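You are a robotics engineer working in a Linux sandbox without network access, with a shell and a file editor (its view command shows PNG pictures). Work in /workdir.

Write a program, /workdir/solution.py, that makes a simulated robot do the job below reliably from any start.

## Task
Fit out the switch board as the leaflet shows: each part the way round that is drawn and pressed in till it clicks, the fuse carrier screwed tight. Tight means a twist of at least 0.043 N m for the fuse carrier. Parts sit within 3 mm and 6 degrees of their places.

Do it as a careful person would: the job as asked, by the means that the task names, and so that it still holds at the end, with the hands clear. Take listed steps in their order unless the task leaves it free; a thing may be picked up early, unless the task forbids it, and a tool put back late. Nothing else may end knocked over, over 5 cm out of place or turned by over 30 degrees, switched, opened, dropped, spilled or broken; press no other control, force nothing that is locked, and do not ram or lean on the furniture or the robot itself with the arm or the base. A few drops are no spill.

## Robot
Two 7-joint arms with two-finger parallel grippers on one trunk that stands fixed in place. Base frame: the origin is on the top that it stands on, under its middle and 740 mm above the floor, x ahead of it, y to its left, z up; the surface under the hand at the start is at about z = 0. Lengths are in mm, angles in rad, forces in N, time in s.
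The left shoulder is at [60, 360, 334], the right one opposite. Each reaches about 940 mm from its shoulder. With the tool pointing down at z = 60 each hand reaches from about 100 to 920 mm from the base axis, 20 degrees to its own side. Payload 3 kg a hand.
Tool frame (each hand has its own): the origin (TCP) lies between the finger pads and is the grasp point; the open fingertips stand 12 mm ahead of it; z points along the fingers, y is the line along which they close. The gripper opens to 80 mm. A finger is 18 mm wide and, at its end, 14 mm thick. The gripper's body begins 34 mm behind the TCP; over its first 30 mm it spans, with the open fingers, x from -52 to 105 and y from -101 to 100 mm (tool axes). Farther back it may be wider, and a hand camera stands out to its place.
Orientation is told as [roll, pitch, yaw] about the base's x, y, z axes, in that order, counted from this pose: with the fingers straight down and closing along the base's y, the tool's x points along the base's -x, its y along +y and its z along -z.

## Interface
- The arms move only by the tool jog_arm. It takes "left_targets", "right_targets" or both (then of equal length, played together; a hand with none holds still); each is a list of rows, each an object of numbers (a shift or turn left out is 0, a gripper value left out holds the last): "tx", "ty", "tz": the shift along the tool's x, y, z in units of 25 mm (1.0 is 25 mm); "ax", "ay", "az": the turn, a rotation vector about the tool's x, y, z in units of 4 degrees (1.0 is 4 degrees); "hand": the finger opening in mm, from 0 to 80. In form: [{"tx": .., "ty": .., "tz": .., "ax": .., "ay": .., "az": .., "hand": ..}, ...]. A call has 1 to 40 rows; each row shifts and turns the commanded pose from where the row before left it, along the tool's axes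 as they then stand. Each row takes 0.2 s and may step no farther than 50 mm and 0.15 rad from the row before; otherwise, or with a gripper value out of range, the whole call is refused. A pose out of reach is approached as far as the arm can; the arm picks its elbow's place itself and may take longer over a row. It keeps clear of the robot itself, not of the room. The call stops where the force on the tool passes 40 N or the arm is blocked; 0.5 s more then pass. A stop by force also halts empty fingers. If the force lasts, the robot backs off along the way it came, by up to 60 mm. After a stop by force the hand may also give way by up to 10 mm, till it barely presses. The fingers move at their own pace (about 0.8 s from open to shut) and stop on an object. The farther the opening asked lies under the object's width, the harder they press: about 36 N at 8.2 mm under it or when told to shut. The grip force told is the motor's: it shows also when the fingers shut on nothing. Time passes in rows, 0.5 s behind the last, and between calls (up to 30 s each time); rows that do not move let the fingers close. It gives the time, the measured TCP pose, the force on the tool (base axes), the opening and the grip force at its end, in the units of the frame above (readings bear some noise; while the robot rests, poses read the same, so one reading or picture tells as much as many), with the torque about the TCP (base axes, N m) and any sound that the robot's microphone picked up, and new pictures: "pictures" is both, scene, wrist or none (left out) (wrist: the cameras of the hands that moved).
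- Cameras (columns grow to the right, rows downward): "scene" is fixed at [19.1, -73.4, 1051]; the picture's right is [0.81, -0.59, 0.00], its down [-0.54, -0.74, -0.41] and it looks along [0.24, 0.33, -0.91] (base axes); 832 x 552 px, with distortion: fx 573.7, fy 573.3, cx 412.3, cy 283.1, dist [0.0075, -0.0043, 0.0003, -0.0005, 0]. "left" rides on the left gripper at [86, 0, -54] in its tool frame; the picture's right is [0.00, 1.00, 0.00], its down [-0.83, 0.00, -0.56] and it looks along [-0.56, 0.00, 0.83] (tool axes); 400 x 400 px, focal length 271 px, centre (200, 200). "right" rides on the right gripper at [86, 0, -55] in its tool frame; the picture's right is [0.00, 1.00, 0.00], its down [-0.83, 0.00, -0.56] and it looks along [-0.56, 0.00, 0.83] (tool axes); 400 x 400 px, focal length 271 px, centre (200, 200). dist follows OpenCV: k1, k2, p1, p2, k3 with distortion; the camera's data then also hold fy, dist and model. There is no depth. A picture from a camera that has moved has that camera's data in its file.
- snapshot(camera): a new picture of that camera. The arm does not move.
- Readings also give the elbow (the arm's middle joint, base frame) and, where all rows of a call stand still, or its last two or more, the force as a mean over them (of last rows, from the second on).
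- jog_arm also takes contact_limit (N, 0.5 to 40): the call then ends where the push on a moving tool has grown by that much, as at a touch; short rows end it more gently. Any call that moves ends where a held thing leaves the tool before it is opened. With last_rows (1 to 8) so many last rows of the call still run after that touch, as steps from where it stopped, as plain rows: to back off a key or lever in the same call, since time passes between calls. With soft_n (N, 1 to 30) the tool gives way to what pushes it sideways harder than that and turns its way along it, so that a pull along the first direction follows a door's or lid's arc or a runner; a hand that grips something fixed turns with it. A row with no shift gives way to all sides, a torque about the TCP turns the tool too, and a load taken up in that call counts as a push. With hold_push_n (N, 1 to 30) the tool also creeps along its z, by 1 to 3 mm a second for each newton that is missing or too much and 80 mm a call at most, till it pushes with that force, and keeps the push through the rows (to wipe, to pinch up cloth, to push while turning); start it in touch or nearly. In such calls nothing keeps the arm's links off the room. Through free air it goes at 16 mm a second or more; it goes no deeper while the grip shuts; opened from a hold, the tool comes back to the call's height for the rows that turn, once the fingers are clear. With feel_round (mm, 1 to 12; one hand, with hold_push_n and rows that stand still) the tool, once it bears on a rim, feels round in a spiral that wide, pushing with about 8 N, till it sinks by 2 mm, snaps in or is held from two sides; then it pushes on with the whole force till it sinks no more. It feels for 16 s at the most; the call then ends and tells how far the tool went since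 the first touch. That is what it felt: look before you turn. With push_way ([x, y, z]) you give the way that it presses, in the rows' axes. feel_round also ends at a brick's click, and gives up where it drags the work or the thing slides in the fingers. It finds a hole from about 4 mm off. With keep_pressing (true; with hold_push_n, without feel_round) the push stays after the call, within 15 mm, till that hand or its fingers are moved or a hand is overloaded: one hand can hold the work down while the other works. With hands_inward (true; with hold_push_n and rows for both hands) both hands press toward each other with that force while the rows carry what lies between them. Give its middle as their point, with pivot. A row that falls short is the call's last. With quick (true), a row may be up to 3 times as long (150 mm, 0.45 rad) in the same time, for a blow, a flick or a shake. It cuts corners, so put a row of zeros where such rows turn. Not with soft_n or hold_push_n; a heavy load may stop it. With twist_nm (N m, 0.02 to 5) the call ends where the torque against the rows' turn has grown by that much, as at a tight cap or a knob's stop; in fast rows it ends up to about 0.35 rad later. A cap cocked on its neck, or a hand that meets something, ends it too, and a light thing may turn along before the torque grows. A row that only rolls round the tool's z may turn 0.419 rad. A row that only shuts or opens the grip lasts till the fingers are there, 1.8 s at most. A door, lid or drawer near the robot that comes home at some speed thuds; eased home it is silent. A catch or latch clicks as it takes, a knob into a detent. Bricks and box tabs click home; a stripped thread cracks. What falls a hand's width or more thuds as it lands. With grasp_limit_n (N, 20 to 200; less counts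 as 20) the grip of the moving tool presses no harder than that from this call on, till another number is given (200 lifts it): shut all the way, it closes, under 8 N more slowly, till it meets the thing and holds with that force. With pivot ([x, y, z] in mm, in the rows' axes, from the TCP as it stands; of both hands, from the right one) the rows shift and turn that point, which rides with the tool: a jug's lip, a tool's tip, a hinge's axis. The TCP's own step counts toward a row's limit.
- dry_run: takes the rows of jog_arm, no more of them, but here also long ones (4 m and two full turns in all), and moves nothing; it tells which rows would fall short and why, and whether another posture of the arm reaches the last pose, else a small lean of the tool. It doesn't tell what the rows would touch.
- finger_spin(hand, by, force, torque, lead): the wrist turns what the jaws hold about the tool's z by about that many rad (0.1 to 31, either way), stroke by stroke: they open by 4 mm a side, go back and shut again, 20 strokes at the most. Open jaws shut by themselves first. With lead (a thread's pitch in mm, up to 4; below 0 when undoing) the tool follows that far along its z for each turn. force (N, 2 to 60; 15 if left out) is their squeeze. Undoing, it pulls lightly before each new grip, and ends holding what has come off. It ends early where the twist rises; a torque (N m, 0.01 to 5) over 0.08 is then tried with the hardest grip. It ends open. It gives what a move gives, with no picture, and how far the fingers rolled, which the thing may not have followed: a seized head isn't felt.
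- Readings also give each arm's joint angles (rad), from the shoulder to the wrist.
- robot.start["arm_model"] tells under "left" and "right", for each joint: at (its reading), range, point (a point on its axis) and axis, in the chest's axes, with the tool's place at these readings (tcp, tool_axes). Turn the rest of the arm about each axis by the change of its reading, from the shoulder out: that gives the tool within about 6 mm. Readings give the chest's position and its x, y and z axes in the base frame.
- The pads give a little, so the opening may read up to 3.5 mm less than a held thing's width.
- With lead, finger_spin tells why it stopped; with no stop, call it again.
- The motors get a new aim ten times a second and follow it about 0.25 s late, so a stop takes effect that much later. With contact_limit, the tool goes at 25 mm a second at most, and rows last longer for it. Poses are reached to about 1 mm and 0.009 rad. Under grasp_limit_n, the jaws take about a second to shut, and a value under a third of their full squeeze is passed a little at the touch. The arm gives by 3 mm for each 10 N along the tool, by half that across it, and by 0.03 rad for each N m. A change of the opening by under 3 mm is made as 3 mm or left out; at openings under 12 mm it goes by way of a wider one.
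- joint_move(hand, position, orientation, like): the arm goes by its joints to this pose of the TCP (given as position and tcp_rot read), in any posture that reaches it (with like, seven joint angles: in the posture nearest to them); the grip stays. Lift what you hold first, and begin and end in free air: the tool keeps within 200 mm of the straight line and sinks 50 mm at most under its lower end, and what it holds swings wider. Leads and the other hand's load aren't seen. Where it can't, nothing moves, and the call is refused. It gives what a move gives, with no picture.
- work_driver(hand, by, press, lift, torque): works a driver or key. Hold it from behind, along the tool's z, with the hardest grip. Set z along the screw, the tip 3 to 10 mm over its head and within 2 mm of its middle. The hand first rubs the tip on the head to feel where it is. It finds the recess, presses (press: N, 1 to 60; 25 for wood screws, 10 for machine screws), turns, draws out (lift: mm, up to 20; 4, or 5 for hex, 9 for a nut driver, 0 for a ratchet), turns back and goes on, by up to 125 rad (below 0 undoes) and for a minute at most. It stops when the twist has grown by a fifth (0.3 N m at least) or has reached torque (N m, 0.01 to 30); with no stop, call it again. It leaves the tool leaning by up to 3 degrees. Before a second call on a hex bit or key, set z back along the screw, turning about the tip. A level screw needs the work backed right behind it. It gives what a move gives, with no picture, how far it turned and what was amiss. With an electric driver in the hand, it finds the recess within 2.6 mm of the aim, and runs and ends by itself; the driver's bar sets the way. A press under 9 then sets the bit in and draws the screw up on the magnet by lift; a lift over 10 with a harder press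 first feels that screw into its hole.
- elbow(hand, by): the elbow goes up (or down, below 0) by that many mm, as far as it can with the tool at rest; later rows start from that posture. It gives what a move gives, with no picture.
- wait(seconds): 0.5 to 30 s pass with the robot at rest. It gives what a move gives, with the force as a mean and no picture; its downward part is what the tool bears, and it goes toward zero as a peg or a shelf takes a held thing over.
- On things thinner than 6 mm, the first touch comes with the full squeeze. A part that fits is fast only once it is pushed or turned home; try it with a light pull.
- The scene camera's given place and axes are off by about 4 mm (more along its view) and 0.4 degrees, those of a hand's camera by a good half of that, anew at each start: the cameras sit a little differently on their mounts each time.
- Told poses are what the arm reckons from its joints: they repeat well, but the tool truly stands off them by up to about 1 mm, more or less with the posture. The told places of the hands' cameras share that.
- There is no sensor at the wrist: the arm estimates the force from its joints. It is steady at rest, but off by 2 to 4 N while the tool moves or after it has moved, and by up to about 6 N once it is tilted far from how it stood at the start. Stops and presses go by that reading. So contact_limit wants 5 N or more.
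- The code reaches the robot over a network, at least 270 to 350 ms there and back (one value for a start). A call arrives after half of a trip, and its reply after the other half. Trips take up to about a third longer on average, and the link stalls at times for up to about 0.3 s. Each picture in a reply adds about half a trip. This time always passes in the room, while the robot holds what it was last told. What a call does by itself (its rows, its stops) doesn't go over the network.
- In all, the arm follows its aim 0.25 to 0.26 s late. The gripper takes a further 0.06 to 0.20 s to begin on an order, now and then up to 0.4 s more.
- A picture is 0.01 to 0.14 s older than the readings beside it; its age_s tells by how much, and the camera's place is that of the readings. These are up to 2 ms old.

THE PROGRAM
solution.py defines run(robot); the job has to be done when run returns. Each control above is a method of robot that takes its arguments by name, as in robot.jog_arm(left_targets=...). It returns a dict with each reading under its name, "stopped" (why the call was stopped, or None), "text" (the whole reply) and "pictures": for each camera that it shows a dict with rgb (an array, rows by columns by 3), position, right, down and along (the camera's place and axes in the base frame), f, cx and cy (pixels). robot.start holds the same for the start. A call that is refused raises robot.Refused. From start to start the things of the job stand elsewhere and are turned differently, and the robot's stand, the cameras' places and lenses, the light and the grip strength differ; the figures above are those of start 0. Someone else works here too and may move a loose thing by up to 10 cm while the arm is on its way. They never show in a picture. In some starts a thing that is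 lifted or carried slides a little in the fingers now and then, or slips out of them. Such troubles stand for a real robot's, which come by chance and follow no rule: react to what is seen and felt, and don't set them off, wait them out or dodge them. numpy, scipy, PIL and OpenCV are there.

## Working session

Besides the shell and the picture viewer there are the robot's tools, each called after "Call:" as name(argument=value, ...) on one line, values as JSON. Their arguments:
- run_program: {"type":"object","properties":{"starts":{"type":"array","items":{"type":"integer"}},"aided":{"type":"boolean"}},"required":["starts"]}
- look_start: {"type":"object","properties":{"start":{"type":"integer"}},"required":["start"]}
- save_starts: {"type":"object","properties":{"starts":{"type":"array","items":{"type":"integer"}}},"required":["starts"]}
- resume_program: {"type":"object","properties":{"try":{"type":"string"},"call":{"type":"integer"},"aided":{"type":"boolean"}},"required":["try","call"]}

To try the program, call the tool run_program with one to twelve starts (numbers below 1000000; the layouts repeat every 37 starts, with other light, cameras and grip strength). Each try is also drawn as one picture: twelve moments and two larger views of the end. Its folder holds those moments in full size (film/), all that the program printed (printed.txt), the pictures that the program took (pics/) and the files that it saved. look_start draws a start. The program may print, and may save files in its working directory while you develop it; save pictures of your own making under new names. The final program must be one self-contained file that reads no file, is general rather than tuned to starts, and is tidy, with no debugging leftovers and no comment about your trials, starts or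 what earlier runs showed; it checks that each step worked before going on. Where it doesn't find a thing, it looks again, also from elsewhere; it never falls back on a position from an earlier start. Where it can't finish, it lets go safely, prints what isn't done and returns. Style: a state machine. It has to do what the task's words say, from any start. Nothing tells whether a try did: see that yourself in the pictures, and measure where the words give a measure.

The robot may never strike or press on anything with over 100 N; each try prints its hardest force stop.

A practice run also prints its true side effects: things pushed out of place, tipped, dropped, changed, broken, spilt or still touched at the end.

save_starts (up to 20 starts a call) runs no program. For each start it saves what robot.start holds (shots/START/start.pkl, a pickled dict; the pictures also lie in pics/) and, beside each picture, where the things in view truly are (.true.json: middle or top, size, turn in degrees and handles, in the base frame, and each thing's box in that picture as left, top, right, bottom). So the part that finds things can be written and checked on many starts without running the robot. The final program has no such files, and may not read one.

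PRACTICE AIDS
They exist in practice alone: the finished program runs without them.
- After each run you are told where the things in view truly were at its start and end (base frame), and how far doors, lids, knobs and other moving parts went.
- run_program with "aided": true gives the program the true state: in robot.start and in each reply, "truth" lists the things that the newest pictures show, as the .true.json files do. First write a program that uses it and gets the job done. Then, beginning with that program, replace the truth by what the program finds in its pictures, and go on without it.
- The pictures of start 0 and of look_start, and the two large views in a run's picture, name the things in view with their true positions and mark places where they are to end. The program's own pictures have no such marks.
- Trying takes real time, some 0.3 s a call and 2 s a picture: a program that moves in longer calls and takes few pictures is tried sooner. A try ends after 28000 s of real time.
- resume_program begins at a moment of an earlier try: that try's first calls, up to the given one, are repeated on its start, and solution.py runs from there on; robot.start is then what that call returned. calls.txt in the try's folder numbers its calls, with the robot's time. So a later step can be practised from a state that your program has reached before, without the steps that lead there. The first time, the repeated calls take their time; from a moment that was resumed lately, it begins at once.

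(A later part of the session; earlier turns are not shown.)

Call:
run_program(starts=[168,169,171,172,173,174,175,176,177,178,180,181], aided=true)

```text
start 168: the program ran to its end; ended at 1403 s after 672 calls; force stops 0; side effects: none; picture: runs/054_start168/film.png
truly, at the start (base frame, mm): wooden back box middle [358.0, 130.0, 25.0], turned -90.0 degrees; grid plate middle [421.0, 353.0, 8.0], turned -96.0 degrees; white switch middle [230.0, 291.0, 11.0], turned 32.0 degrees; white switch middle [190.0, -18.0, 11.0], turned -12.0 degrees; white switch middle [484.0, 120.0, 11.0], turned -55.0 degrees; white switch middle [371.0, -222.0, 11.0], turned 95.0 degrees; fan regulator middle [603.0, -175.0, 22.0], turned -49.0 degrees; socket module middle [370.0, -68.0, 16.0], turned -141.0 degrees; red switch middle [218.0, 67.0, 11.0], turned 133.0 degrees; pilot lamp middle [269.0, -62.0, 11.0], turned -128.0 degrees; fuse holder middle [70.0, 64.0, 11.0], turned 82.0 degrees; charging port middle [268.0, -198.0, 11.0], turned -116.0 degrees; fuse carrier middle [493.0, 191.0, 8.0], turned -176.0 degrees; regulator knob middle [184.0, 388.0, 8.0], turned 130.0 degrees; leaflet middle [633.0, 100.0, 133.0], turned -90.0 degrees; key cap middle [356.0, -295.0, 7.0], turned -113.0 degrees
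truly, at the end (base frame, mm): wooden back box middle [356.0, 132.0, 25.0], turned -90.0 degrees; grid plate middle [356.0, 132.0, 50.0], turned -90.0 degrees; white switch middle [393.0, 120.0, 54.0], turned -90.0 degrees; white switch middle [393.0, 144.0, 54.0], turned -90.0 degrees; white switch middle [393.0, 191.0, 54.0], turned -90.0 degrees; white switch middle [393.0, 167.0, 54.0], turned -90.0 degrees; fan regulator middle [393.0, 85.0, 58.0], turned -90.0 degrees; socket module middle [319.0, 178.0, 52.0], turned -90.0 degrees; red switch middle [319.0, 143.0, 55.0], turned -89.0 degrees; pilot lamp middle [319.0, 120.0, 54.0], turned -90.0 degrees; fuse holder middle [319.0, 96.0, 53.0], turned -90.0 degrees; charging port middle [319.0, 73.0, 52.0], turned -90.0 degrees; fuse carrier middle [319.0, 96.0, 67.0], turned -102.0 degrees; regulator knob middle [393.0, 85.0, 77.0], turned 143.0 degrees; network card middle [328.0, 694.0, 36.0], turned -180.0 degrees; drive middle [382.0, 595.0, 58.0], turned -180.0 degrees
END #669 1402s fitted 13 cpu 141

start 169: the program ran to its end; ended at 1322 s after 651 calls; force stops 0; side effects: none; picture: runs/054_start169/film.png
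truly, at the start (base frame, mm): wooden back box middle [382.0, 201.0, 25.0], turned 84.0 degrees; grid plate middle [402.0, 427.0, 8.0], turned 9.0 degrees; white switch middle [263.0, -20.0, 11.0], turned -88.0 degrees; white switch middle [365.0, 12.0, 11.0], turned 0.0 degrees; white switch middle [458.0, -17.0, 11.0], turned 28.0 degrees; white switch middle [477.0, -254.0, 11.0], turned 48.0 degrees; fan regulator middle [244.0, 61.0, 22.0], turned 40.0 degrees; socket module middle [277.0, -127.0, 16.0], turned -74.0 degrees; red switch middle [196.0, -45.0, 11.0], turned -43.0 degrees; pilot lamp middle [205.0, -121.0, 11.0], turned 44.0 degrees; fuse holder middle [110.0, -130.0, 11.0], turned 75.0 degrees; charging port middle [245.0, 255.0, 11.0], turned -17.0 degrees; fuse carrier middle [106.0, 179.0, 8.0], turned -47.0 degrees; regulator knob middle [159.0, 152.0, 8.0], turned 68.0 degrees; leaflet middle [646.0, 129.0, 133.0], turned -92.0 degrees; drive middle [382.0, 595.0, 58.0], turned -180.0 degrees
truly, at the end (base frame, mm): wooden back box middle [381.0, 202.0, 25.0], turned 83.0 degrees; grid plate middle [381.0, 202.0, 50.0], turned -97.0 degrees; white switch middle [417.0, 186.0, 55.0], turned -97.0 degrees; white switch middle [422.0, 233.0, 55.0], turned -96.0 degrees; white switch middle [425.0, 256.0, 55.0], turned -96.0 degrees; white switch middle [420.0, 210.0, 55.0], turned -97.0 degrees; fan regulator middle [412.0, 151.0, 58.0], turned -97.0 degrees; socket module middle [350.0, 254.0, 52.0], turned -97.0 degrees; red switch middle [346.0, 219.0, 54.0], turned -97.0 degrees; pilot lamp middle [343.0, 195.0, 54.0], turned -97.0 degrees; fuse holder middle [340.0, 172.0, 53.0], turned -97.0 degrees; charging port middle [338.0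, 149.0, 52.0], turned -97.0 degrees; fuse carrier middle [340.0, 172.0, 67.0], turned -141.0 degrees; regulator knob middle [412.0, 151.0, 77.0], turned -25.0 degrees; network card middle [329.0, 694.0, 36.0], turned 180.0 degrees; drive middle [382.0, 595.0, 58.0], turned -180.0 degrees
END #649 1321s fitted 13 cpu 107

start 171: the program ran to its end; ended at 1192 s after 604 calls; force stops 0; side effects: none; picture: runs/054_start171/film.png
truly, at the start (base frame, mm): wooden back box middle [366.0, 88.0, 25.0], turned -94.0 degrees; grid plate middle [405.0, 312.0, 8.0], turned -81.0 degrees; white switch middle [331.0, -51.0, 11.0], turned 30.0 degrees; white switch middle [464.0, -169.0, 11.0], turned 87.0 degrees; white switch middle [372.0, -169.0, 11.0], turned -135.0 degrees; white switch middle [356.0, -259.0, 11.0], turned 24.0 degrees; fan regulator middle [498.0, 38.0, 22.0], turned -170.0 degrees; socket module middle [423.0, -72.0, 16.0], turned 106.0 degrees; red switch middle [110.0, 32.0, 11.0], turned 180.0 degrees; pilot lamp middle [182.0, -200.0, 11.0], turned 61.0 degrees; fuse holder middle [226.0, 132.0, 11.0], turned 67.0 degrees; charging port middle [107.0, -119.0, 11.0], turned 139.0 degrees; fuse carrier middle [174.0, 199.0, 8.0], turned 71.0 degrees; regulator knob middle [250.0, -122.0, 8.0], turned -137.0 degrees; key cap middle [356.0, -345.0, 7.0], turned -113.0 degrees; leaflet middle [644.0, 63.0, 133.0], turned -92.0 degrees
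truly, at the end (base frame, mm): wooden back box middle [364.0, 88.0, 25.0], turned -95.0 degrees; grid plate middle [364.0, 88.0, 50.0], turned -95.0 degrees; white switch middle [401.0, 73.0, 55.0], turned -95.0 degrees; white switch middle [404.0, 120.0, 55.0], turned -96.0 degrees; white switch middle [407.0, 143.0, 55.0], turned -95.0 degrees; white switch middle [402.0, 97.0, 54.0], turned -94.0 degrees; fan regulator middle [397.0, 38.0, 58.0], turned -95.0 degrees; socket module middle [332.0, 138.0, 52.0], turned -95.0 degrees; red switch middle [329.0, 103.0, 54.0], turned -95.0 degrees; pilot lamp middle [327.0, 80.0, 54.0], turned -95.0 degrees; fuse holder middle [325.0, 56.0, 53.0], turned -95.0 degrees; charging port middle [323.0, 33.0, 52.0], turned -95.0 degrees; fuse carrier middle [325.0, 56.0, 67.0], turned 19.0 degrees; regulator knob middle [397.0, 38.0, 77.0], turned -81.0 degrees; drive middle [382.0, 545.0, 58.0], turned -180.0 degrees; power module middle [329.0, 545.0, 30.0], turned -180.0 degrees
END #602 1192s fitted 13 cpu 101

start 172: the program ran to its end; ended at 1129 s after 552 calls; force stops 0; side effects: none; picture: runs/054_start172/film.png
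truly, at the start (base frame, mm): wooden back box middle [358.0, 124.0, 25.0], turned -90.0 degrees; grid plate middle [417.0, 361.0, 8.0], turned -83.0 degrees; white switch middle [210.0, 209.0, 11.0], turned 88.0 degrees; white switch middle [373.0, -90.0, 11.0], turned -142.0 degrees; white switch middle [266.0, -214.0, 11.0], turned 78.0 degrees; white switch middle [482.0, -58.0, 11.0], turned 163.0 degrees; fan regulator middle [287.0, -35.0, 22.0], turned -101.0 degrees; socket module middle [505.0, -141.0, 16.0], turned -13.0 degrees; red switch middle [392.0, -230.0, 11.0], turned 107.0 degrees; pilot lamp middle [155.0, 32.0, 11.0], turned -36.0 degrees; fuse holder middle [199.0, -128.0, 11.0], turned -146.0 degrees; charging port middle [176.0, 112.0, 11.0], turned -150.0 degrees; fuse carrier middle [492.0, 160.0, 8.0], turned 178.0 degrees; regulator knob middle [282.0, 320.0, 8.0], turned 132.0 degrees; leaflet middle [642.0, 130.0, 133.0], turned -90.0 degrees; key chart middle [587.0, -510.0, 133.0], turned -90.0 degrees
truly, at the end (base frame, mm): wooden back box middle [359.0, 126.0, 25.0], turned -90.0 degrees; grid plate middle [359.0, 126.0, 50.0], turned -90.0 degrees; white switch middle [396.0, 115.0, 55.0], turned -90.0 degrees; white switch middle [396.0, 185.0, 55.0], turned -89.0 degrees; white switch middle [396.0, 138.0, 55.0], turned -90.0 degrees; white switch middle [396.0, 162.0, 55.0], turned -90.0 degrees; fan regulator middle [396.0, 79.0, 58.0], turned -90.0 degrees; socket module middle [322.0, 173.0, 52.0], turned -90.0 degrees; red switch middle [322.0, 138.0, 55.0], turned -90.0 degrees; pilot lamp middle [322.0, 114.0, 54.0], turned -90.0 degrees; fuse holder middle [322.0, 91.0, 53.0], turned -90.0 degrees; charging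 port middle [322.0, 67.0, 52.0], turned -90.0 degrees; fuse carrier middle [322.0, 91.0, 67.0], turned 143.0 degrees; regulator knob middle [396.0, 79.0, 77.0], turned 133.0 degrees; network card middle [329.0, 694.0, 36.0], turned 180.0 degrees; drive middle [382.0, 595.0, 58.0], turned -180.0 degrees
END #551 1129s fitted 13 cpu 95

start 173: the program ran to its end; ended at 1386 s after 679 calls; force stops 0; side effects: none; picture: runs/054_start173/film.png
truly, at the start (base frame, mm): wooden back box middle [378.0, 133.0, 25.0], turned -83.0 degrees; grid plate middle [440.0, 379.0, 8.0], turned -87.0 degrees; white switch middle [389.0, -179.0, 11.0], turned 99.0 degrees; white switch middle [265.0, -70.0, 11.0], turned -169.0 degrees; white switch middle [144.0, -167.0, 11.0], turned -86.0 degrees; white switch middle [190.0, 155.0, 11.0], turned -159.0 degrees; fan regulator middle [491.0, -86.0, 22.0], turned 172.0 degrees; socket module middle [518.0, -236.0, 16.0], turned 131.0 degrees; red switch middle [513.0, 79.0, 11.0], turned -176.0 degrees; pilot lamp middle [141.0, 31.0, 11.0], turned -140.0 degrees; fuse holder middle [308.0, -139.0, 11.0], turned -92.0 degrees; charging port middle [326.0, -21.0, 11.0], turned 167.0 degrees; fuse carrier middle [180.0, 286.0, 8.0], turned 136.0 degrees; regulator knob middle [170.0, 379.0, 8.0], turned 28.0 degrees; drive middle [382.0, 595.0, 58.0], turned -180.0 degrees; leaflet middle [645.0, 124.0, 133.0], turned -90.0 degrees
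truly, at the end (base frame, mm): wooden back box middle [378.0, 134.0, 25.0], turned -82.0 degrees; grid plate middle [378.0, 134.0, 50.0], turned -82.0 degrees; white switch middle [408.0, 197.0, 55.0], turned -82.0 degrees; white switch middle [411.0, 173.0, 54.0], turned -82.0 degrees; white switch middle [417.0, 127.0, 55.0], turned -82.0 degrees; white switch middle [414.0, 150.0, 55.0], turned -82.0 degrees; fan regulator middle [421.0, 92.0, 58.0], turned -82.0 degrees; socket module middle [336.0, 175.0, 52.0], turned -82.0 degrees; red switch middle [340.0, 140.0, 54.0], turned -82.0 degrees; pilot lamp middle [344.0, 117.0, 54.0], turned 98.0 degrees; fuse holder middle [347.0, 94.0, 53.0], turned -82.0 degrees; charging port middle [350.0, 70.0, 52.0], turned -82.0 degrees; fuse carrier middle [347.0, 94.0, 67.0], turned -119.0 degrees; regulator knob middle [421.0, 92.0, 77.0], turned 58.0 degrees; network card middle [329.0, 694.0, 36.0], turned 180.0 degrees; drive middle [382.0, 595.0, 58.0], turned -180.0 degrees
END #678 1386s fitted 13 cpu 159

start 174: the program ran to its end; ended at 1221 s after 587 calls; force stops 0; side effects: none; picture: runs/054_start174/film.png
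truly, at the start (base frame, mm): wooden back box middle [424.0, 88.0, 25.0], turned -8.0 degrees; grid plate middle [388.0, 319.0, 8.0], turned -95.0 degrees; white switch middle [215.0, -113.0, 11.0], turned 139.0 degrees; white switch middle [328.0, -43.0, 11.0], turned 78.0 degrees; white switch middle [251.0, 146.0, 11.0], turned -39.0 degrees; white switch middle [245.0, 13.0, 11.0], turned 174.0 degrees; fan regulator middle [338.0, -115.0, 22.0], turned -26.0 degrees; socket module middle [359.0, -218.0, 16.0], turned -179.0 degrees; red switch middle [491.0, -195.0, 11.0], turned -134.0 degrees; pilot lamp middle [156.0, -241.0, 11.0], turned -2.0 degrees; fuse holder middle [181.0, -39.0, 11.0], turned -106.0 degrees; charging port middle [117.0, -125.0, 11.0], turned -114.0 degrees; fuse carrier middle [199.0, 75.0, 8.0], turned -150.0 degrees; regulator knob middle [250.0, 245.0, 8.0], turned -153.0 degrees; leaflet middle [648.0, 71.0, 133.0], turned -90.0 degrees; key cap middle [356.0, -345.0, 7.0], turned -113.0 degrees
truly, at the end (base frame, mm): wooden back box middle [424.0, 86.0, 25.0], turned -8.0 degrees; grid plate middle [424.0, 86.0, 50.0], turned 172.0 degrees; white switch middle [477.0, 41.0, 55.0], turned 172.0 degrees; white switch middle [407.0, 51.0, 55.0], turned 172.0 degrees; white switch middle [430.0, 47.0, 55.0], turned 172.0 degrees; white switch middle [454.0, 44.0, 54.0], turned 172.0 degrees; fan regulator middle [372.0, 56.0, 58.0], turned 171.0 degrees; socket module middle [476.0, 116.0, 52.0], turned 172.0 degrees; red switch middle [441.0, 121.0, 55.0], turned 172.0 degrees; pilot lamp middle [418.0, 124.0, 54.0], turned 172.0 degrees; fuse holder middle [394.0, 128.0, 52.0], turned 172.0 degrees; charging port middle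 [371.0, 131.0, 53.0], turned 172.0 degrees; fuse carrier middle [394.0, 128.0, 66.0], turned -34.0 degrees; regulator knob middle [372.0, 56.0, 77.0], turned -152.0 degrees; network card middle [328.0, 644.0, 36.0], turned -180.0 degrees; drive middle [382.0, 645.0, 58.0], turned -180.0 degrees
END #586 1220s fitted 13 cpu 102

start 175: the program ran to its end; ended at 1825 s after 796 calls; force stops 0; side effects: none; picture: runs/054_start175/film.png
truly, at the start (base frame, mm): wooden back box middle [358.0, 330.0, 25.0], turned -90.0 degrees; grid plate middle [420.0, 570.0, 8.0], turned -98.0 degrees; white switch middle [386.0, 60.0, 11.0], turned 64.0 degrees; white switch middle [472.0, 51.0, 11.0], turned -180.0 degrees; white switch middle [227.0, 298.0, 11.0], turned -99.0 degrees; white switch middle [317.0, -25.0, 11.0], turned 21.0 degrees; fan regulator middle [377.0, 163.0, 22.0], turned -121.0 degrees; socket module middle [196.0, 133.0, 16.0], turned 28.0 degrees; red switch middle [461.0, 122.0, 11.0], turned -51.0 degrees; pilot lamp middle [497.0, 259.0, 11.0], turned -143.0 degrees; fuse holder middle [186.0, -58.0, 11.0], turned 116.0 degrees; charging port middle [299.0, 62.0, 11.0], turned -71.0 degrees; fuse carrier middle [220.0, 570.0, 8.0], turned 89.0 degrees; regulator knob middle [501.0, 335.0, 8.0], turned -42.0 degrees; fuse stand middle [263.0, 585.0, 12.0], turned -90.0 degrees; leaflet middle [644.0, 318.0, 133.0], turned -91.0 degrees
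truly, at the end (base frame, mm): wooden back box middle [362.0, 290.0, 25.0], turned 0.0 degrees; grid plate middle [362.0, 290.0, 50.0], turned 0.0 degrees; white switch middle [303.0, 327.0, 55.0], turned 1.0 degrees; white switch middle [373.0, 327.0, 54.0], turned 0.0 degrees; white switch middle [350.0, 327.0, 55.0], turned 0.0 degrees; white switch middle [326.0, 327.0, 55.0], turned 1.0 degrees; fan regulator middle [408.0, 327.0, 58.0], turned 0.0 degrees; socket module middle [315.0, 252.0, 52.0], turned 0.0 degrees; red switch middle [350.0, 253.0, 55.0], turned 1.0 degrees; pilot lamp middle [374.0, 253.0, 54.0], turned 0.0 degrees; fuse holder middle [397.0, 253.0, 53.0], turned 0.0 degrees; charging port middle [421.0, 253.0, 53.0], turned 0.0 degrees; fuse carrier middle [397.0, 253.0, 67.0], turned -126.0 degrees; regulator knob middle [408.0, 327.0, 77.0], turned -12.0 degrees; key chart middle [587.0, -310.0, 133.0], turned -90.0 degrees; fuse stand middle [263.0, 585.0, 12.0], turned -90.0 degrees
END #794 1824s fitted 13 cpu 399

start 176: the program ran to its end; ended at 1546 s after 691 calls; force stops 0; side effects: none; picture: runs/054_start176/film.png
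truly, at the start (base frame, mm): wooden back box middle [358.0, 130.0, 25.0], turned -90.0 degrees; grid plate middle [404.0, 345.0, 8.0], turned -102.0 degrees; white switch middle [190.0, 155.0, 11.0], turned -157.0 degrees; white switch middle [329.0, 5.0, 11.0], turned -82.0 degrees; white switch middle [324.0, -120.0, 11.0], turned -61.0 degrees; white switch middle [133.0, 30.0, 11.0], turned -58.0 degrees; fan regulator middle [485.0, 95.0, 22.0], turned 34.0 degrees; socket module middle [400.0, -187.0, 16.0], turned 163.0 degrees; red switch middle [215.0, 25.0, 11.0], turned -63.0 degrees; pilot lamp middle [446.0, -52.0, 11.0], turned 45.0 degrees; fuse holder middle [241.0, -163.0, 11.0], turned -160.0 degrees; charging port middle [274.0, -56.0, 11.0], turned -81.0 degrees; fuse carrier middle [269.0, 314.0, 8.0], turned 88.0 degrees; regulator knob middle [214.0, 330.0, 8.0], turned -149.0 degrees; drive middle [382.0, 595.0, 58.0], turned -180.0 degrees; leaflet middle [633.0, 126.0, 133.0], turned -89.0 degrees
truly, at the end (base frame, mm): wooden back box middle [358.0, 132.0, 25.0], turned -90.0 degrees; grid plate middle [358.0, 132.0, 50.0], turned -90.0 degrees; white switch middle [395.0, 168.0, 54.0], turned -90.0 degrees; white switch middle [396.0, 144.0, 54.0], turned -90.0 degrees; white switch middle [395.0, 191.0, 55.0], turned -90.0 degrees; white switch middle [396.0, 121.0, 54.0], turned -90.0 degrees; fan regulator middle [395.0, 86.0, 58.0], turned -90.0 degrees; socket module middle [321.0, 179.0, 52.0], turned -90.0 degrees; red switch middle [322.0, 144.0, 55.0], turned -90.0 degrees; pilot lamp middle [321.0, 121.0, 54.0], turned -90.0 degrees; fuse holder middle [322.0, 97.0, 52.0], turned -90.0 degrees; charging port middle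 [322.0, 74.0, 53.0], turned -90.0 degrees; fuse carrier middle [322.0, 97.0, 66.0], turned -140.0 degrees; regulator knob middle [395.0, 86.0, 77.0], turned -176.0 degrees; network card middle [329.0, 694.0, 36.0], turned 180.0 degrees; drive middle [382.0, 595.0, 58.0], turned -180.0 degrees
END #690 1546s fitted 13 cpu 208

start 177: the program ran to its end; ended at 1227 s after 610 calls; force stops 0; side effects: none; picture: runs/054_start177/film.png
truly, at the start (base frame, mm): wooden back box middle [338.0, 93.0, 25.0], turned -87.0 degrees; grid plate middle [414.0, 310.0, 8.0], turned -84.0 degrees; white switch middle [134.0, 4.0, 11.0], turned -139.0 degrees; white switch middle [432.0, -192.0, 11.0], turned 12.0 degrees; white switch middle [436.0, -88.0, 11.0], turned 50.0 degrees; white switch middle [383.0, -265.0, 11.0], turned -137.0 degrees; fan regulator middle [493.0, 119.0, 22.0], turned 129.0 degrees; socket module middle [522.0, -224.0, 16.0], turned -25.0 degrees; red switch middle [253.0, -228.0, 11.0], turned -55.0 degrees; pilot lamp middle [239.0, -56.0, 11.0], turned -57.0 degrees; fuse holder middle [134.0, 125.0, 11.0], turned 78.0 degrees; charging port middle [369.0, -134.0, 11.0], turned -6.0 degrees; fuse carrier middle [481.0, 45.0, 8.0], turned -173.0 degrees; regulator knob middle [209.0, 63.0, 8.0], turned 152.0 degrees; leaflet middle [646.0, 62.0, 133.0], turned -91.0 degrees; key cap middle [356.0, -345.0, 7.0], turned -113.0 degrees
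truly, at the end (base frame, mm): wooden back box middle [338.0, 95.0, 25.0], turned -87.0 degrees; grid plate middle [338.0, 95.0, 50.0], turned -87.0 degrees; white switch middle [376.0, 85.0, 55.0], turned -87.0 degrees; white switch middle [373.0, 132.0, 55.0], turned -87.0 degrees; white switch middle [375.0, 108.0, 55.0], turned -87.0 degrees; white switch middle [372.0, 155.0, 55.0], turned -87.0 degrees; fan regulator middle [377.0, 50.0, 58.0], turned -87.0 degrees; socket module middle [299.0, 140.0, 52.0], turned -87.0 degrees; red switch middle [300.0, 105.0, 55.0], turned -87.0 degrees; pilot lamp middle [302.0, 81.0, 54.0], turned -88.0 degrees; fuse holder middle [303.0, 58.0, 53.0], turned -87.0 degrees; charging port middle [304.0, 34.0, 53.0], turned 93.0 degrees; fuse carrier middle [303.0, 58.0, 67.0], turned 121.0 degrees; regulator knob middle [377.0, 50.0, 77.0], turned -17.0 degrees; network card middle [329.0, 644.0, 36.0], turned 180.0 degrees; drive middle [382.0, 645.0, 58.0], turned -180.0 degrees
END #609 1227s fitted 13 cpu 112

start 178: the program ran to its end; ended at 1649 s after 728 calls; force stops 0; side effects: none; picture: runs/054_start178/film.png
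truly, at the start (base frame, mm): wooden back box middle [394.0, 415.0, 25.0], turned 69.0 degrees; grid plate middle [441.0, 643.0, 8.0], turned -91.0 degrees; white switch middle [421.0, 76.0, 11.0], turned -29.0 degrees; white switch middle [228.0, 453.0, 11.0], turned 180.0 degrees; white switch middle [392.0, 210.0, 11.0], turned 83.0 degrees; white switch middle [590.0, 179.0, 11.0], turned -94.0 degrees; fan regulator middle [216.0, 350.0, 22.0], turned 97.0 degrees; socket module middle [263.0, 69.0, 16.0], turned -78.0 degrees; red switch middle [521.0, 86.0, 11.0], turned -103.0 degrees; pilot lamp middle [188.0, 92.0, 11.0], turned -40.0 degrees; fuse holder middle [188.0, 217.0, 11.0], turned -47.0 degrees; charging port middle [339.0, 53.0, 11.0], turned 61.0 degrees; fuse carrier middle [189.0, 646.0, 8.0], turned -136.0 degrees; regulator knob middle [120.0, 487.0, 8.0], turned 144.0 degrees; key chart middle [587.0, -210.0, 133.0], turned -90.0 degrees; key cap middle [356.0, 5.0, 7.0], turned -113.0 degrees
truly, at the end (base frame, mm): wooden back box middle [420.0, 172.0, 25.0], turned 45.0 degrees; grid plate middle [420.0, 172.0, 50.0], turned -135.0 degrees; white switch middle [471.0, 171.0, 55.0], turned -134.0 degrees; white switch middle [438.0, 138.0, 55.0], turned -135.0 degrees; white switch middle [487.0, 188.0, 55.0], turned -135.0 degrees; white switch middle [454.0, 154.0, 55.0], turned -134.0 degrees; fan regulator middle [413.0, 113.0, 58.0], turned -135.0 degrees; socket module middle [427.0, 231.0, 52.0], turned -135.0 degrees; red switch middle [402.0, 207.0, 55.0], turned -134.0 degrees; pilot lamp middle [385.0, 190.0, 54.0], turned -135.0 degrees; fuse holder middle [369.0, 173.0, 53.0], turned -135.0 degrees; charging port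 middle [352.0, 156.0, 52.0], turned -135.0 degrees; fuse carrier middle [369.0, 173.0, 67.0], turned -98.0 degrees; regulator knob middle [413.0, 113.0, 77.0], turned -23.0 degrees; fuse stand middle [263.0, 685.0, 12.0], turned -90.0 degrees
END #727 1648s fitted 13 cpu 270

start 180: the program ran to its end; ended at 1181 s after 572 calls; force stops 0; side effects: none; picture: runs/054_start180/film.png
truly, at the start (base frame, mm): wooden back box middle [430.0, 167.0, 25.0], turned 99.0 degrees; grid plate middle [398.0, 463.0, 8.0], turned -82.0 degrees; white switch middle [516.0, -34.0, 11.0], turned -21.0 degrees; white switch middle [345.0, -117.0, 11.0], turned 176.0 degrees; white switch middle [178.0, 50.0, 11.0], turned -18.0 degrees; white switch middle [329.0, -25.0, 11.0], turned -137.0 degrees; fan regulator middle [94.0, 114.0, 22.0], turned -110.0 degrees; socket module middle [237.0, -103.0, 16.0], turned 94.0 degrees; red switch middle [287.0, 78.0, 11.0], turned 143.0 degrees; pilot lamp middle [260.0, -14.0, 11.0], turned -164.0 degrees; fuse holder middle [179.0, 280.0, 11.0], turned -122.0 degrees; charging port middle [182.0, 170.0, 11.0], turned -102.0 degrees; fuse carrier middle [430.0, 315.0, 8.0], turned -116.0 degrees; regulator knob middle [267.0, 177.0, 8.0], turned 114.0 degrees; leaflet middle [638.0, 239.0, 133.0], turned -90.0 degrees; key chart middle [587.0, -410.0, 133.0], turned -90.0 degrees
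truly, at the end (base frame, mm): wooden back box middle [431.0, 168.0, 25.0], turned 99.0 degrees; grid plate middle [431.0, 168.0, 50.0], turned -81.0 degrees; white switch middle [470.0, 162.0, 54.0], turned -80.0 degrees; white switch middle [466.0, 185.0, 55.0], turned -80.0 degrees; white switch middle [462.0, 209.0, 54.0], turned -81.0 degrees; white switch middle [459.0, 232.0, 54.0], turned -80.0 degrees; fan regulator middle [476.0, 127.0, 58.0], turned -81.0 degrees; socket module middle [387.0, 208.0, 52.0], turned -81.0 degrees; red switch middle [393.0, 173.0, 55.0], turned -80.0 degrees; pilot lamp middle [397.0, 150.0, 54.0], turned 99.0 degrees; fuse holder middle [401.0, 127.0, 53.0], turned -81.0 degrees; charging port middle [405.0, 104.0, 53.0], turned -80.0 degrees; fuse carrier middle [401.0, 127.0, 67.0], turned 176.0 degrees; regulator knob middle [476.0, 127.0, 77.0], turned 86.0 degrees; drive middle [382.0, 695.0, 58.0], turned -180.0 degrees; wireless adaptor middle [276.0, 695.0, 28.0], turned -90.0 degrees
END #571 1181s fitted 13 cpu 118

start 181: the program ran to its end; ended at 1252 s after 627 calls; force stops 0; side effects: none; picture: runs/054_start181/film.png
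truly, at the start (base frame, mm): wooden back box middle [407.0, 208.0, 25.0], turned -179.0 degrees; grid plate middle [399.0, 423.0, 8.0], turned 97.0 degrees; white switch middle [251.0, 213.0, 11.0], turned 140.0 degrees; white switch middle [227.0, 47.0, 11.0], turned -38.0 degrees; white switch middle [328.0, 75.0, 11.0], turned -50.0 degrees; white switch middle [324.0, -97.0, 11.0], turned 43.0 degrees; fan regulator middle [107.0, -44.0, 22.0], turned -15.0 degrees; socket module middle [244.0, -124.0, 16.0], turned 142.0 degrees; red switch middle [513.0, -192.0, 11.0], turned 170.0 degrees; pilot lamp middle [331.0, -11.0, 11.0], turned 10.0 degrees; fuse holder middle [170.0, 275.0, 11.0], turned -73.0 degrees; charging port middle [424.0, 47.0, 11.0], turned 158.0 degrees; fuse carrier middle [167.0, 96.0, 8.0], turned 66.0 degrees; regulator knob middle [277.0, 338.0, 8.0], turned -93.0 degrees; leaflet middle [632.0, 110.0, 133.0], turned -87.0 degrees; fuse stand middle [263.0, 435.0, 12.0], turned -90.0 degrees
truly, at the end (base frame, mm): wooden back box middle [405.0, 208.0, 25.0], turned -180.0 degrees; grid plate middle [405.0, 208.0, 50.0], turned 0.0 degrees; white switch middle [416.0, 245.0, 55.0], turned 0.0 degrees; white switch middle [369.0, 245.0, 55.0], turned 0.0 degrees; white switch middle [393.0, 245.0, 55.0], turned 1.0 degrees; white switch middle [346.0, 245.0, 55.0], turned 0.0 degrees; fan regulator middle [452.0, 245.0, 58.0], turned 0.0 degrees; socket module middle [358.0, 170.0, 52.0], turned 0.0 degrees; red switch middle [393.0, 171.0, 54.0], turned 0.0 degrees; pilot lamp middle [417.0, 171.0, 54.0], turned 0.0 degrees; fuse holder middle [440.0, 171.0, 52.0], turned 0.0 degrees; charging port middle [464.0, 171.0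, 53.0], turned 0.0 degrees; fuse carrier middle [440.0, 171.0, 66.0], turned -143.0 degrees; regulator knob middle [452.0, 245.0, 77.0], turned -93.0 degrees; drive middle [382.0, 645.0, 58.0], turned -180.0 degrees; wireless adaptor middle [276.0, 645.0, 28.0], turned -90.0 degrees
END #627 1252s fitted 13 cpu 120
```

View /workdir/runs/054_start178/film.png

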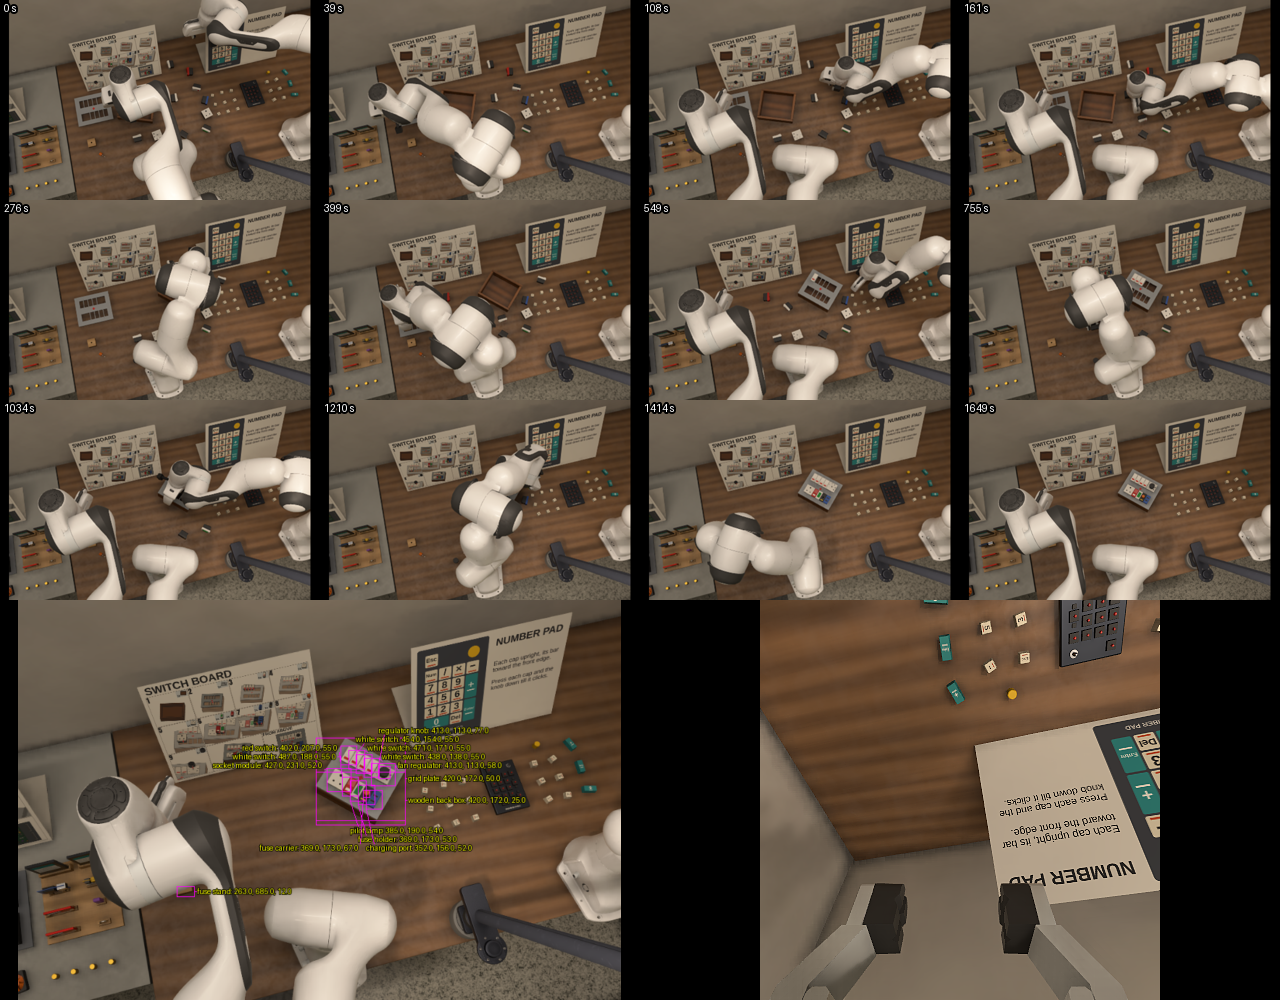

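```bash
cd /workdir && cp -r src dev/src_054 && grep -E "^[A-Z_]+: |CRASH|nudged|pressed again|hold_push|feel" runs/054_start*/trace.txt | cut -c6-200
```

```text
054_start168/trace.txt:FETCH: the white switch is not where it was
054_start168/trace.txt:   nudged [ 0.73 -0.34 11.25 -0.   -0.   -0.  ] 
054_start168/trace.txt:   nudged [-0.35 -0.06 10.78 -0.01  0.01  0.  ] 
054_start168/trace.txt:   nudged [ 0.53  0.32 10.46  0.   -0.    0.  ] 
054_start168/trace.txt:FETCH: the knob is not where it was
054_start168/trace.txt:   nudged [-0.3   0.53  1.42 -0.    0.   -0.  ] 
054_start169/trace.txt:   nudged [ 0.2  -0.05 13.16 -0.   -0.    0.  ] 
054_start169/trace.txt:FETCH: the white switch slipped out of the fingers
054_start169/trace.txt:   pressed again 80.9 snap
054_start169/trace.txt:   nudged [ 0.62  0.45 12.2   0.    0.   -0.  ] 
054_start169/trace.txt:   nudged [ 0.75 -0.26 12.4  -0.    0.    0.01] 
054_start169/trace.txt:   pressed again 79.9 snap
054_start171/trace.txt:   nudged [ 0.85  0.18 11.29  0.01 -0.    0.  ] 
054_start171/trace.txt:   nudged [ 0.48 -0.33 11.16 -0.    0.    0.  ] 
054_start171/trace.txt:   nudged [ 0.59  0.31 11.85  0.    0.   -0.  ] 
054_start171/trace.txt:   pressed again 80.4 snap
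054_start171/trace.txt:   nudged [ 0.14 -0.31 -0.22 -0.   -0.    0.  ] 
054_start172/trace.txt:   nudged [ 0.93  0.13 11.74 -0.    0.    0.  ] 
054_start172/trace.txt:   pressed again 80.7 snap
054_start173/trace.txt:   nudged [ 0.72 -0.42 11.41 -0.    0.01 -0.  ] 
054_start173/trace.txt:   nudged [ 0.21  0.39 10.1   0.   -0.    0.  ] 
054_start173/trace.txt:CHOOSE: no red switch is in sight
054_start173/trace.txt:   pressed again 80.8 snap
054_start173/trace.txt:   pressed again 80.4 snap
054_start173/trace.txt:   nudged [-0.61 -0.95 16.75  0.01 -0.    0.  ] 
054_start173/trace.txt:FETCH: the right hand touched something on its way to the knob
054_start173/trace.txt:FETCH: the right hand touched something on its way to the knob
054_start174/trace.txt:   nudged [ 0.88 -0.47 10.72 -0.01  0.   -0.  ] 
054_start174/trace.txt:FETCH: the red switch is not where it was
054_start174/trace.txt:   pressed again 82.2 snap
054_start174/trace.txt:   nudged [-0.26  0.25 18.58 -0.   -0.01  0.  ] 
054_start175/trace.txt:FETCH: the grid plate is not where it was
054_start175/trace.txt:   nudged [ 0.61  0.14 13.13  0.    0.    0.  ] 
054_start175/trace.txt:   pressed again 82.0 snap
054_start175/trace.txt:   nudged [ 0.73 -0.32  9.58 -0.01  0.01  0.  ] 
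054_start175/trace.txt:   nudged [ 0.68  0.02 10.48 -0.   -0.    0.  ] 
054_start175/trace.txt:   nudged [ 0.91 -0.46 10.29 -0.    0.   -0.  ] 
054_start176/trace.txt:FETCH: the grid plate slipped out of the fingers
054_start176/trace.txt:INSERT: the grid plate slipped out of the fingers
054_start176/trace.txt:CHOOSE: no grid plate is in sight
054_start176/trace.txt:   nudged [ 0.83 -0.51  2.21 -0.   -0.    0.  ] 
054_start176/trace.txt:FETCH: the fan regulator slipped out of the fingers
054_start176/trace.txt:   nudged [ 0.2   0.01 10.32  0.    0.01  0.  ] 
054_start176/trace.txt:   nudged [-0.27 -0.46 16.13  0.   -0.   -0.  ] 
054_start177/trace.txt:   nudged [ 0.01  0.03  1.36  0.   -0.01  0.  ] 
054_start177/trace.txt:   nudged [ 0.1  -0.21 10.56 -0.    0.    0.  ] 
054_start177/trace.txt:   pressed again 82.4 snap
054_start178/trace.txt:FETCH: the grid plate is not where it was
054_start178/trace.txt:   nudged [-0.05 -0.18 11.01  0.01  0.    0.  ] 
054_start178/trace.txt:   pressed again 80.5 snap
054_start180/trace.txt:FETCH: the white switch is not where it was
054_start180/trace.txt:   nudged [-0.2  -0.12 10.45  0.    0.   -0.  ] 
054_start181/trace.txt:   nudged [-0.11  0.3   9.97 -0.01 -0.01 -0.  ] 
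054_start181/trace.txt:   pressed again 81.7 snap
054_start181/trace.txt:   nudged [ 0.28 -0.34 10.87  0.    0.    0.  ] 
054_start181/trace.txt:   nudged [-0.64 -0.79 15.63  0.01  0.    0.  ] 
```

```bash
cd /workdir && tail -42 runs/054_start173/trace.txt | cut -c1-210; grep -B8 -A6 "no red switch" runs/054_start173/trace.txt | cut -c1-330; grep -m1 things runs/054_start173/trace.txt; grep -h -B7 "pressed again" runs/054_start17[1238]/trace.txt | grep -E "pressed|seen|PRESS"
```

```text
   #610 follow knob True [ 0.83 -0.84  0.83] [-0.62 -0.86  0.1 ] 0.7 [('regulator knob', [0.7, 0.3, 0.5], 28.0, 0)]
   #612 follow knob True [ 0.64 -0.87  0.59] [ 0.22 -0.47  0.19] 3.1 [('regulator knob', [0.5, 0.8, 0.3], 28.0, 0)]
   #613 jog_arm None {'right hand out of reach, approached as far as the arm can': "row 5 (row 5: the arm would meet the robot's body; short by 3.0 mm and 0.0 rad)"} F [-0.7, 0.0, 1.5] w 42.0
   #614 jog_arm None {'right hand out of reach, approached as far as the arm can': "row 1 (row 1: the arm would meet the robot's body; short by 4.0 mm and 0.017 rad)"} F [-0.9, 0.0, 1.6] w 42.0
FETCH: the right hand touched something on its way to the knob
#614 1252s RECOVER knob
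#615 1253s LOOK_AROUND knob
   things board 378,133; fuse stand 262,384; knob 169,378 clutter 11
   way 37.8 knob [169. 378.   7.] right SET_DOWN tilt 35 w 28.0 cpu 6.5
#621 1259s FETCH knob
   #624 follow knob True [ 0.87 -0.82  0.87] [0.23 0.04 0.05] 1.6 [('regulator knob', [0.5, 0.7, 0.5], 28.0, 0)]
   #626 follow knob True [ 0.74 -0.88  0.71] [ 0.45 -0.06  0.25] 1.4 [('regulator knob', [0.1, 0.8, 0.2], 28.0, 0)]
   #627 jog_arm None {'right hand out of reach, approached as far as the arm can': "row 5 (row 5: the arm would meet the robot's body; short by 4.0 mm and 0.0 rad)"} F [-1.1, 0.1, 0.9] w 42.0
   #628 jog_arm None {'right hand out of reach, approached as far as the arm can': "row 1 (row 1: the arm would meet the robot's body; short by 4.0 mm and 0.0 rad)"} F [-1.2, 0.1, 0.9] w 42.0
FETCH: the right hand touched something on its way to the knob
#628 1280s RECOVER knob
#629 1282s LOOK_AROUND knob
   things board 378,133; fuse stand 262,384; knob 169,378 clutter 11
   way 40.3 knob [169. 378.   8.] right SET_DOWN tilt 35 w 28.0 cpu 7.2
#636 1291s FETCH knob
   #640 follow knob True [ 0.87 -0.82  0.86] [-0.15  0.04 -0.08] 2.8 [('regulator knob', [1.0, 0.7, 0.5], 28.0, 0)]
   #642 follow knob True [ 0.45 -0.46  0.46] [0.87 0.03 0.21] 3.0 [('regulator knob', [0.1, 0.7, 0.3], 28.0, 0)]
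#645 1317s SET_DOWN knob
   #648 grip [1.] [ 2.42  0.06 -2.27] [ 0.03  0.93 -0.02]
   #650 jog_arm stopped in row 4 (right hand): the force on the tool changed by as much as was asked; the  {} F [-1.6, 1.1, 0.8] w 26.4
   way 0.3 knob [374. -96.   8.] left INSERT tilt 0 w 27.0 cpu 1.6
#652 1335s FETCH knob
   #657 follow knob True [ 0.82 -0.87  0.82] [-2.51 -2.23 -0.01] 1.1 [('regulator knob', [-0.1, 0.0, 0.5], 82.0, 0)]
   #659 follow knob True [ 0.71 -0.68  0.71] [-0.05  0.51 -0.  ] 0.5 [('regulator knob', [-0.1, -0.5, 0.5], 82.0, 0)]
#662 1359s INSERT knob
   #664 grip [0.79] [-0.71 -0.23  0.52] [ 0.04 -0.9   0.  ]
   #664 follow board True [0.71] [ 0.47  0.9  -0.6 ] 0.2 [('wooden back box', [-0.6, -0.2, -17.3], -82.0, 0), ('grid plate', [-0.6, -0.2, 7.7], -82.0, 0)]
   #666 grip [0.83] [-0.44 -0.2  -0.23] [ 0.05 -0.56  0.  ]
   #666 follow board True [0.66 0.66 0.46 0.43 0.47 0.42] [-0.32 -0.16  0.01] 0.1 [('wooden back box', [-0.3, -0.0, -17.3], -82.0, 0), ('grid plate', [-0.3, -0.0, 7.7], -82.0, 0)]
   entered [ 0.62 -0.27  0.49 -0.    0.   -0.  ]
   #672 jog_arm None {'heard': 'snap'} F [-3.7, 1.8, 22.8] w 26.8
   pressed [ 0.62 -0.03 -0.81  0.    0.01  0.01] snap
#675 1379s VERIFY knob
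   #676 follow board True [0.69] [ 0.38  0.01 -0.02] 0.0 [('wooden back box', [-0.7, -0.1, -17.3], -82.0, 0), ('grid plate', [-0.7, -0.1, 7.7], -82.0, 0)]
   seen 0.79 [-0.52  0.   -1.18  0.    0.    0.  ] True
#676 1379s FINISH 
END #678 1386s fitted 13 cpu 159
   #273 grip [ 0.62  0.62 -0.18] [ 1.61 -0.18 -2.09] [-0.1   1.16  0.05]
   #273 follow board True [0.6  0.6  0.45 0.5  0.47 0.43] [-0.09 -0.11  0.1 ] 0.1 [('wooden back box', [-0.0, 0.5, -15.0], -83.0, 0), ('grid plate', [-0.0, 0.5, 10.0], -83.0, 0)]
   entered [-0.14  0.42  1.6  -0.   -0.    0.  ]
   #278 jog_arm None {'heard': 'snap'} F [-2.2, -6.7, 16.4] w 45.0
   pressed [-0.72  0.84  0.31 -0.   -0.    0.  ] snap
#281 512s VERIFY socket
   #282 follow board True [0.57 0.57 0.34 0.4  0.42 0.38] [-0.22  0.14  0.05] 0.0 [('wooden back box', [0.2, 0.3, -15.0], -83.0, 0), ('grid plate', [0.2, 0.3, 10.0], -83.0, 0)]
   seen 0.66 [-0.07  0.06 -0.31 -0.   -0.01 -0.  ] True
CHOOSE: no red switch is in sight
#282 512s RECOVER red switch
#282 512s SURVEY red switch
   things board 378,133; fuse stand 263,385; fuse holder 307,-139; charging port 325,-21; pilot lamp 140,30; knob 169,379; fuse carrier 179,285; red switch 512,79 clutter 11
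   way 3.1 red switch [512.  79.  11.] right SET_DOWN tilt 16 w 48.0 cpu 1.3
#306 564s FETCH red switch
   #312 follow red switch True [ 0.67 -0.88  0.69] [ 0.21 -0.28  0.41] 0.9 [('red switch', [0.4, -0.2, -0.0], -176.0, 86)]
   things back box 378,132; grid plate 439,379; socket 517,-235; fuse stand 263,385; fan regulator 489,-86; fuse holder 307,-139; white switch 388,-178; white switch 264,-69; charging port 325,-21; pilot lamp 139,30; white switch 143,-167; white switch 189,155; knob 169,379; fuse carrier 179,286 clutter 12
   pressed [ 0.99  0.02  1.43 -0.    0.01 -0.  ] 
   seen 0.68 [-0.33 -0.16  1.58 -0.    0.01  0.  ] False
#519 970s PRESS charging port
   pressed again 80.4 snap
   pressed [ 0.47  0.06  0.64  0.    0.   -0.  ] 
   seen 0.61 [-0.31  0.18  2.08  0.    0.   -0.  ] False
#467 898s PRESS charging port
   pressed again 80.7 snap
   pressed [ 0.93  0.01  1.01 -0.   -0.   -0.  ] 
   seen 0.48 [ 0.46  0.15  1.14  0.   -0.   -0.  ] False
#368 693s PRESS red switch
   pressed again 80.8 snap
   pressed [ 0.79 -0.87  0.42  0.    0.    0.  ] 
   seen 0.65 [-0.55 -0.06  1.68 -0.    0.01  0.  ] False
#535 1020s PRESS charging port
   pressed again 80.4 snap
   pressed [ 0.45 -0.08  0.62 -0.   -0.   -0.  ] 
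   seen 0.58 [-0.68  0.1   1.93 -0.    0.01  0.  ] False
#634 1376s PRESS charging port
   pressed again 80.5 snap
```

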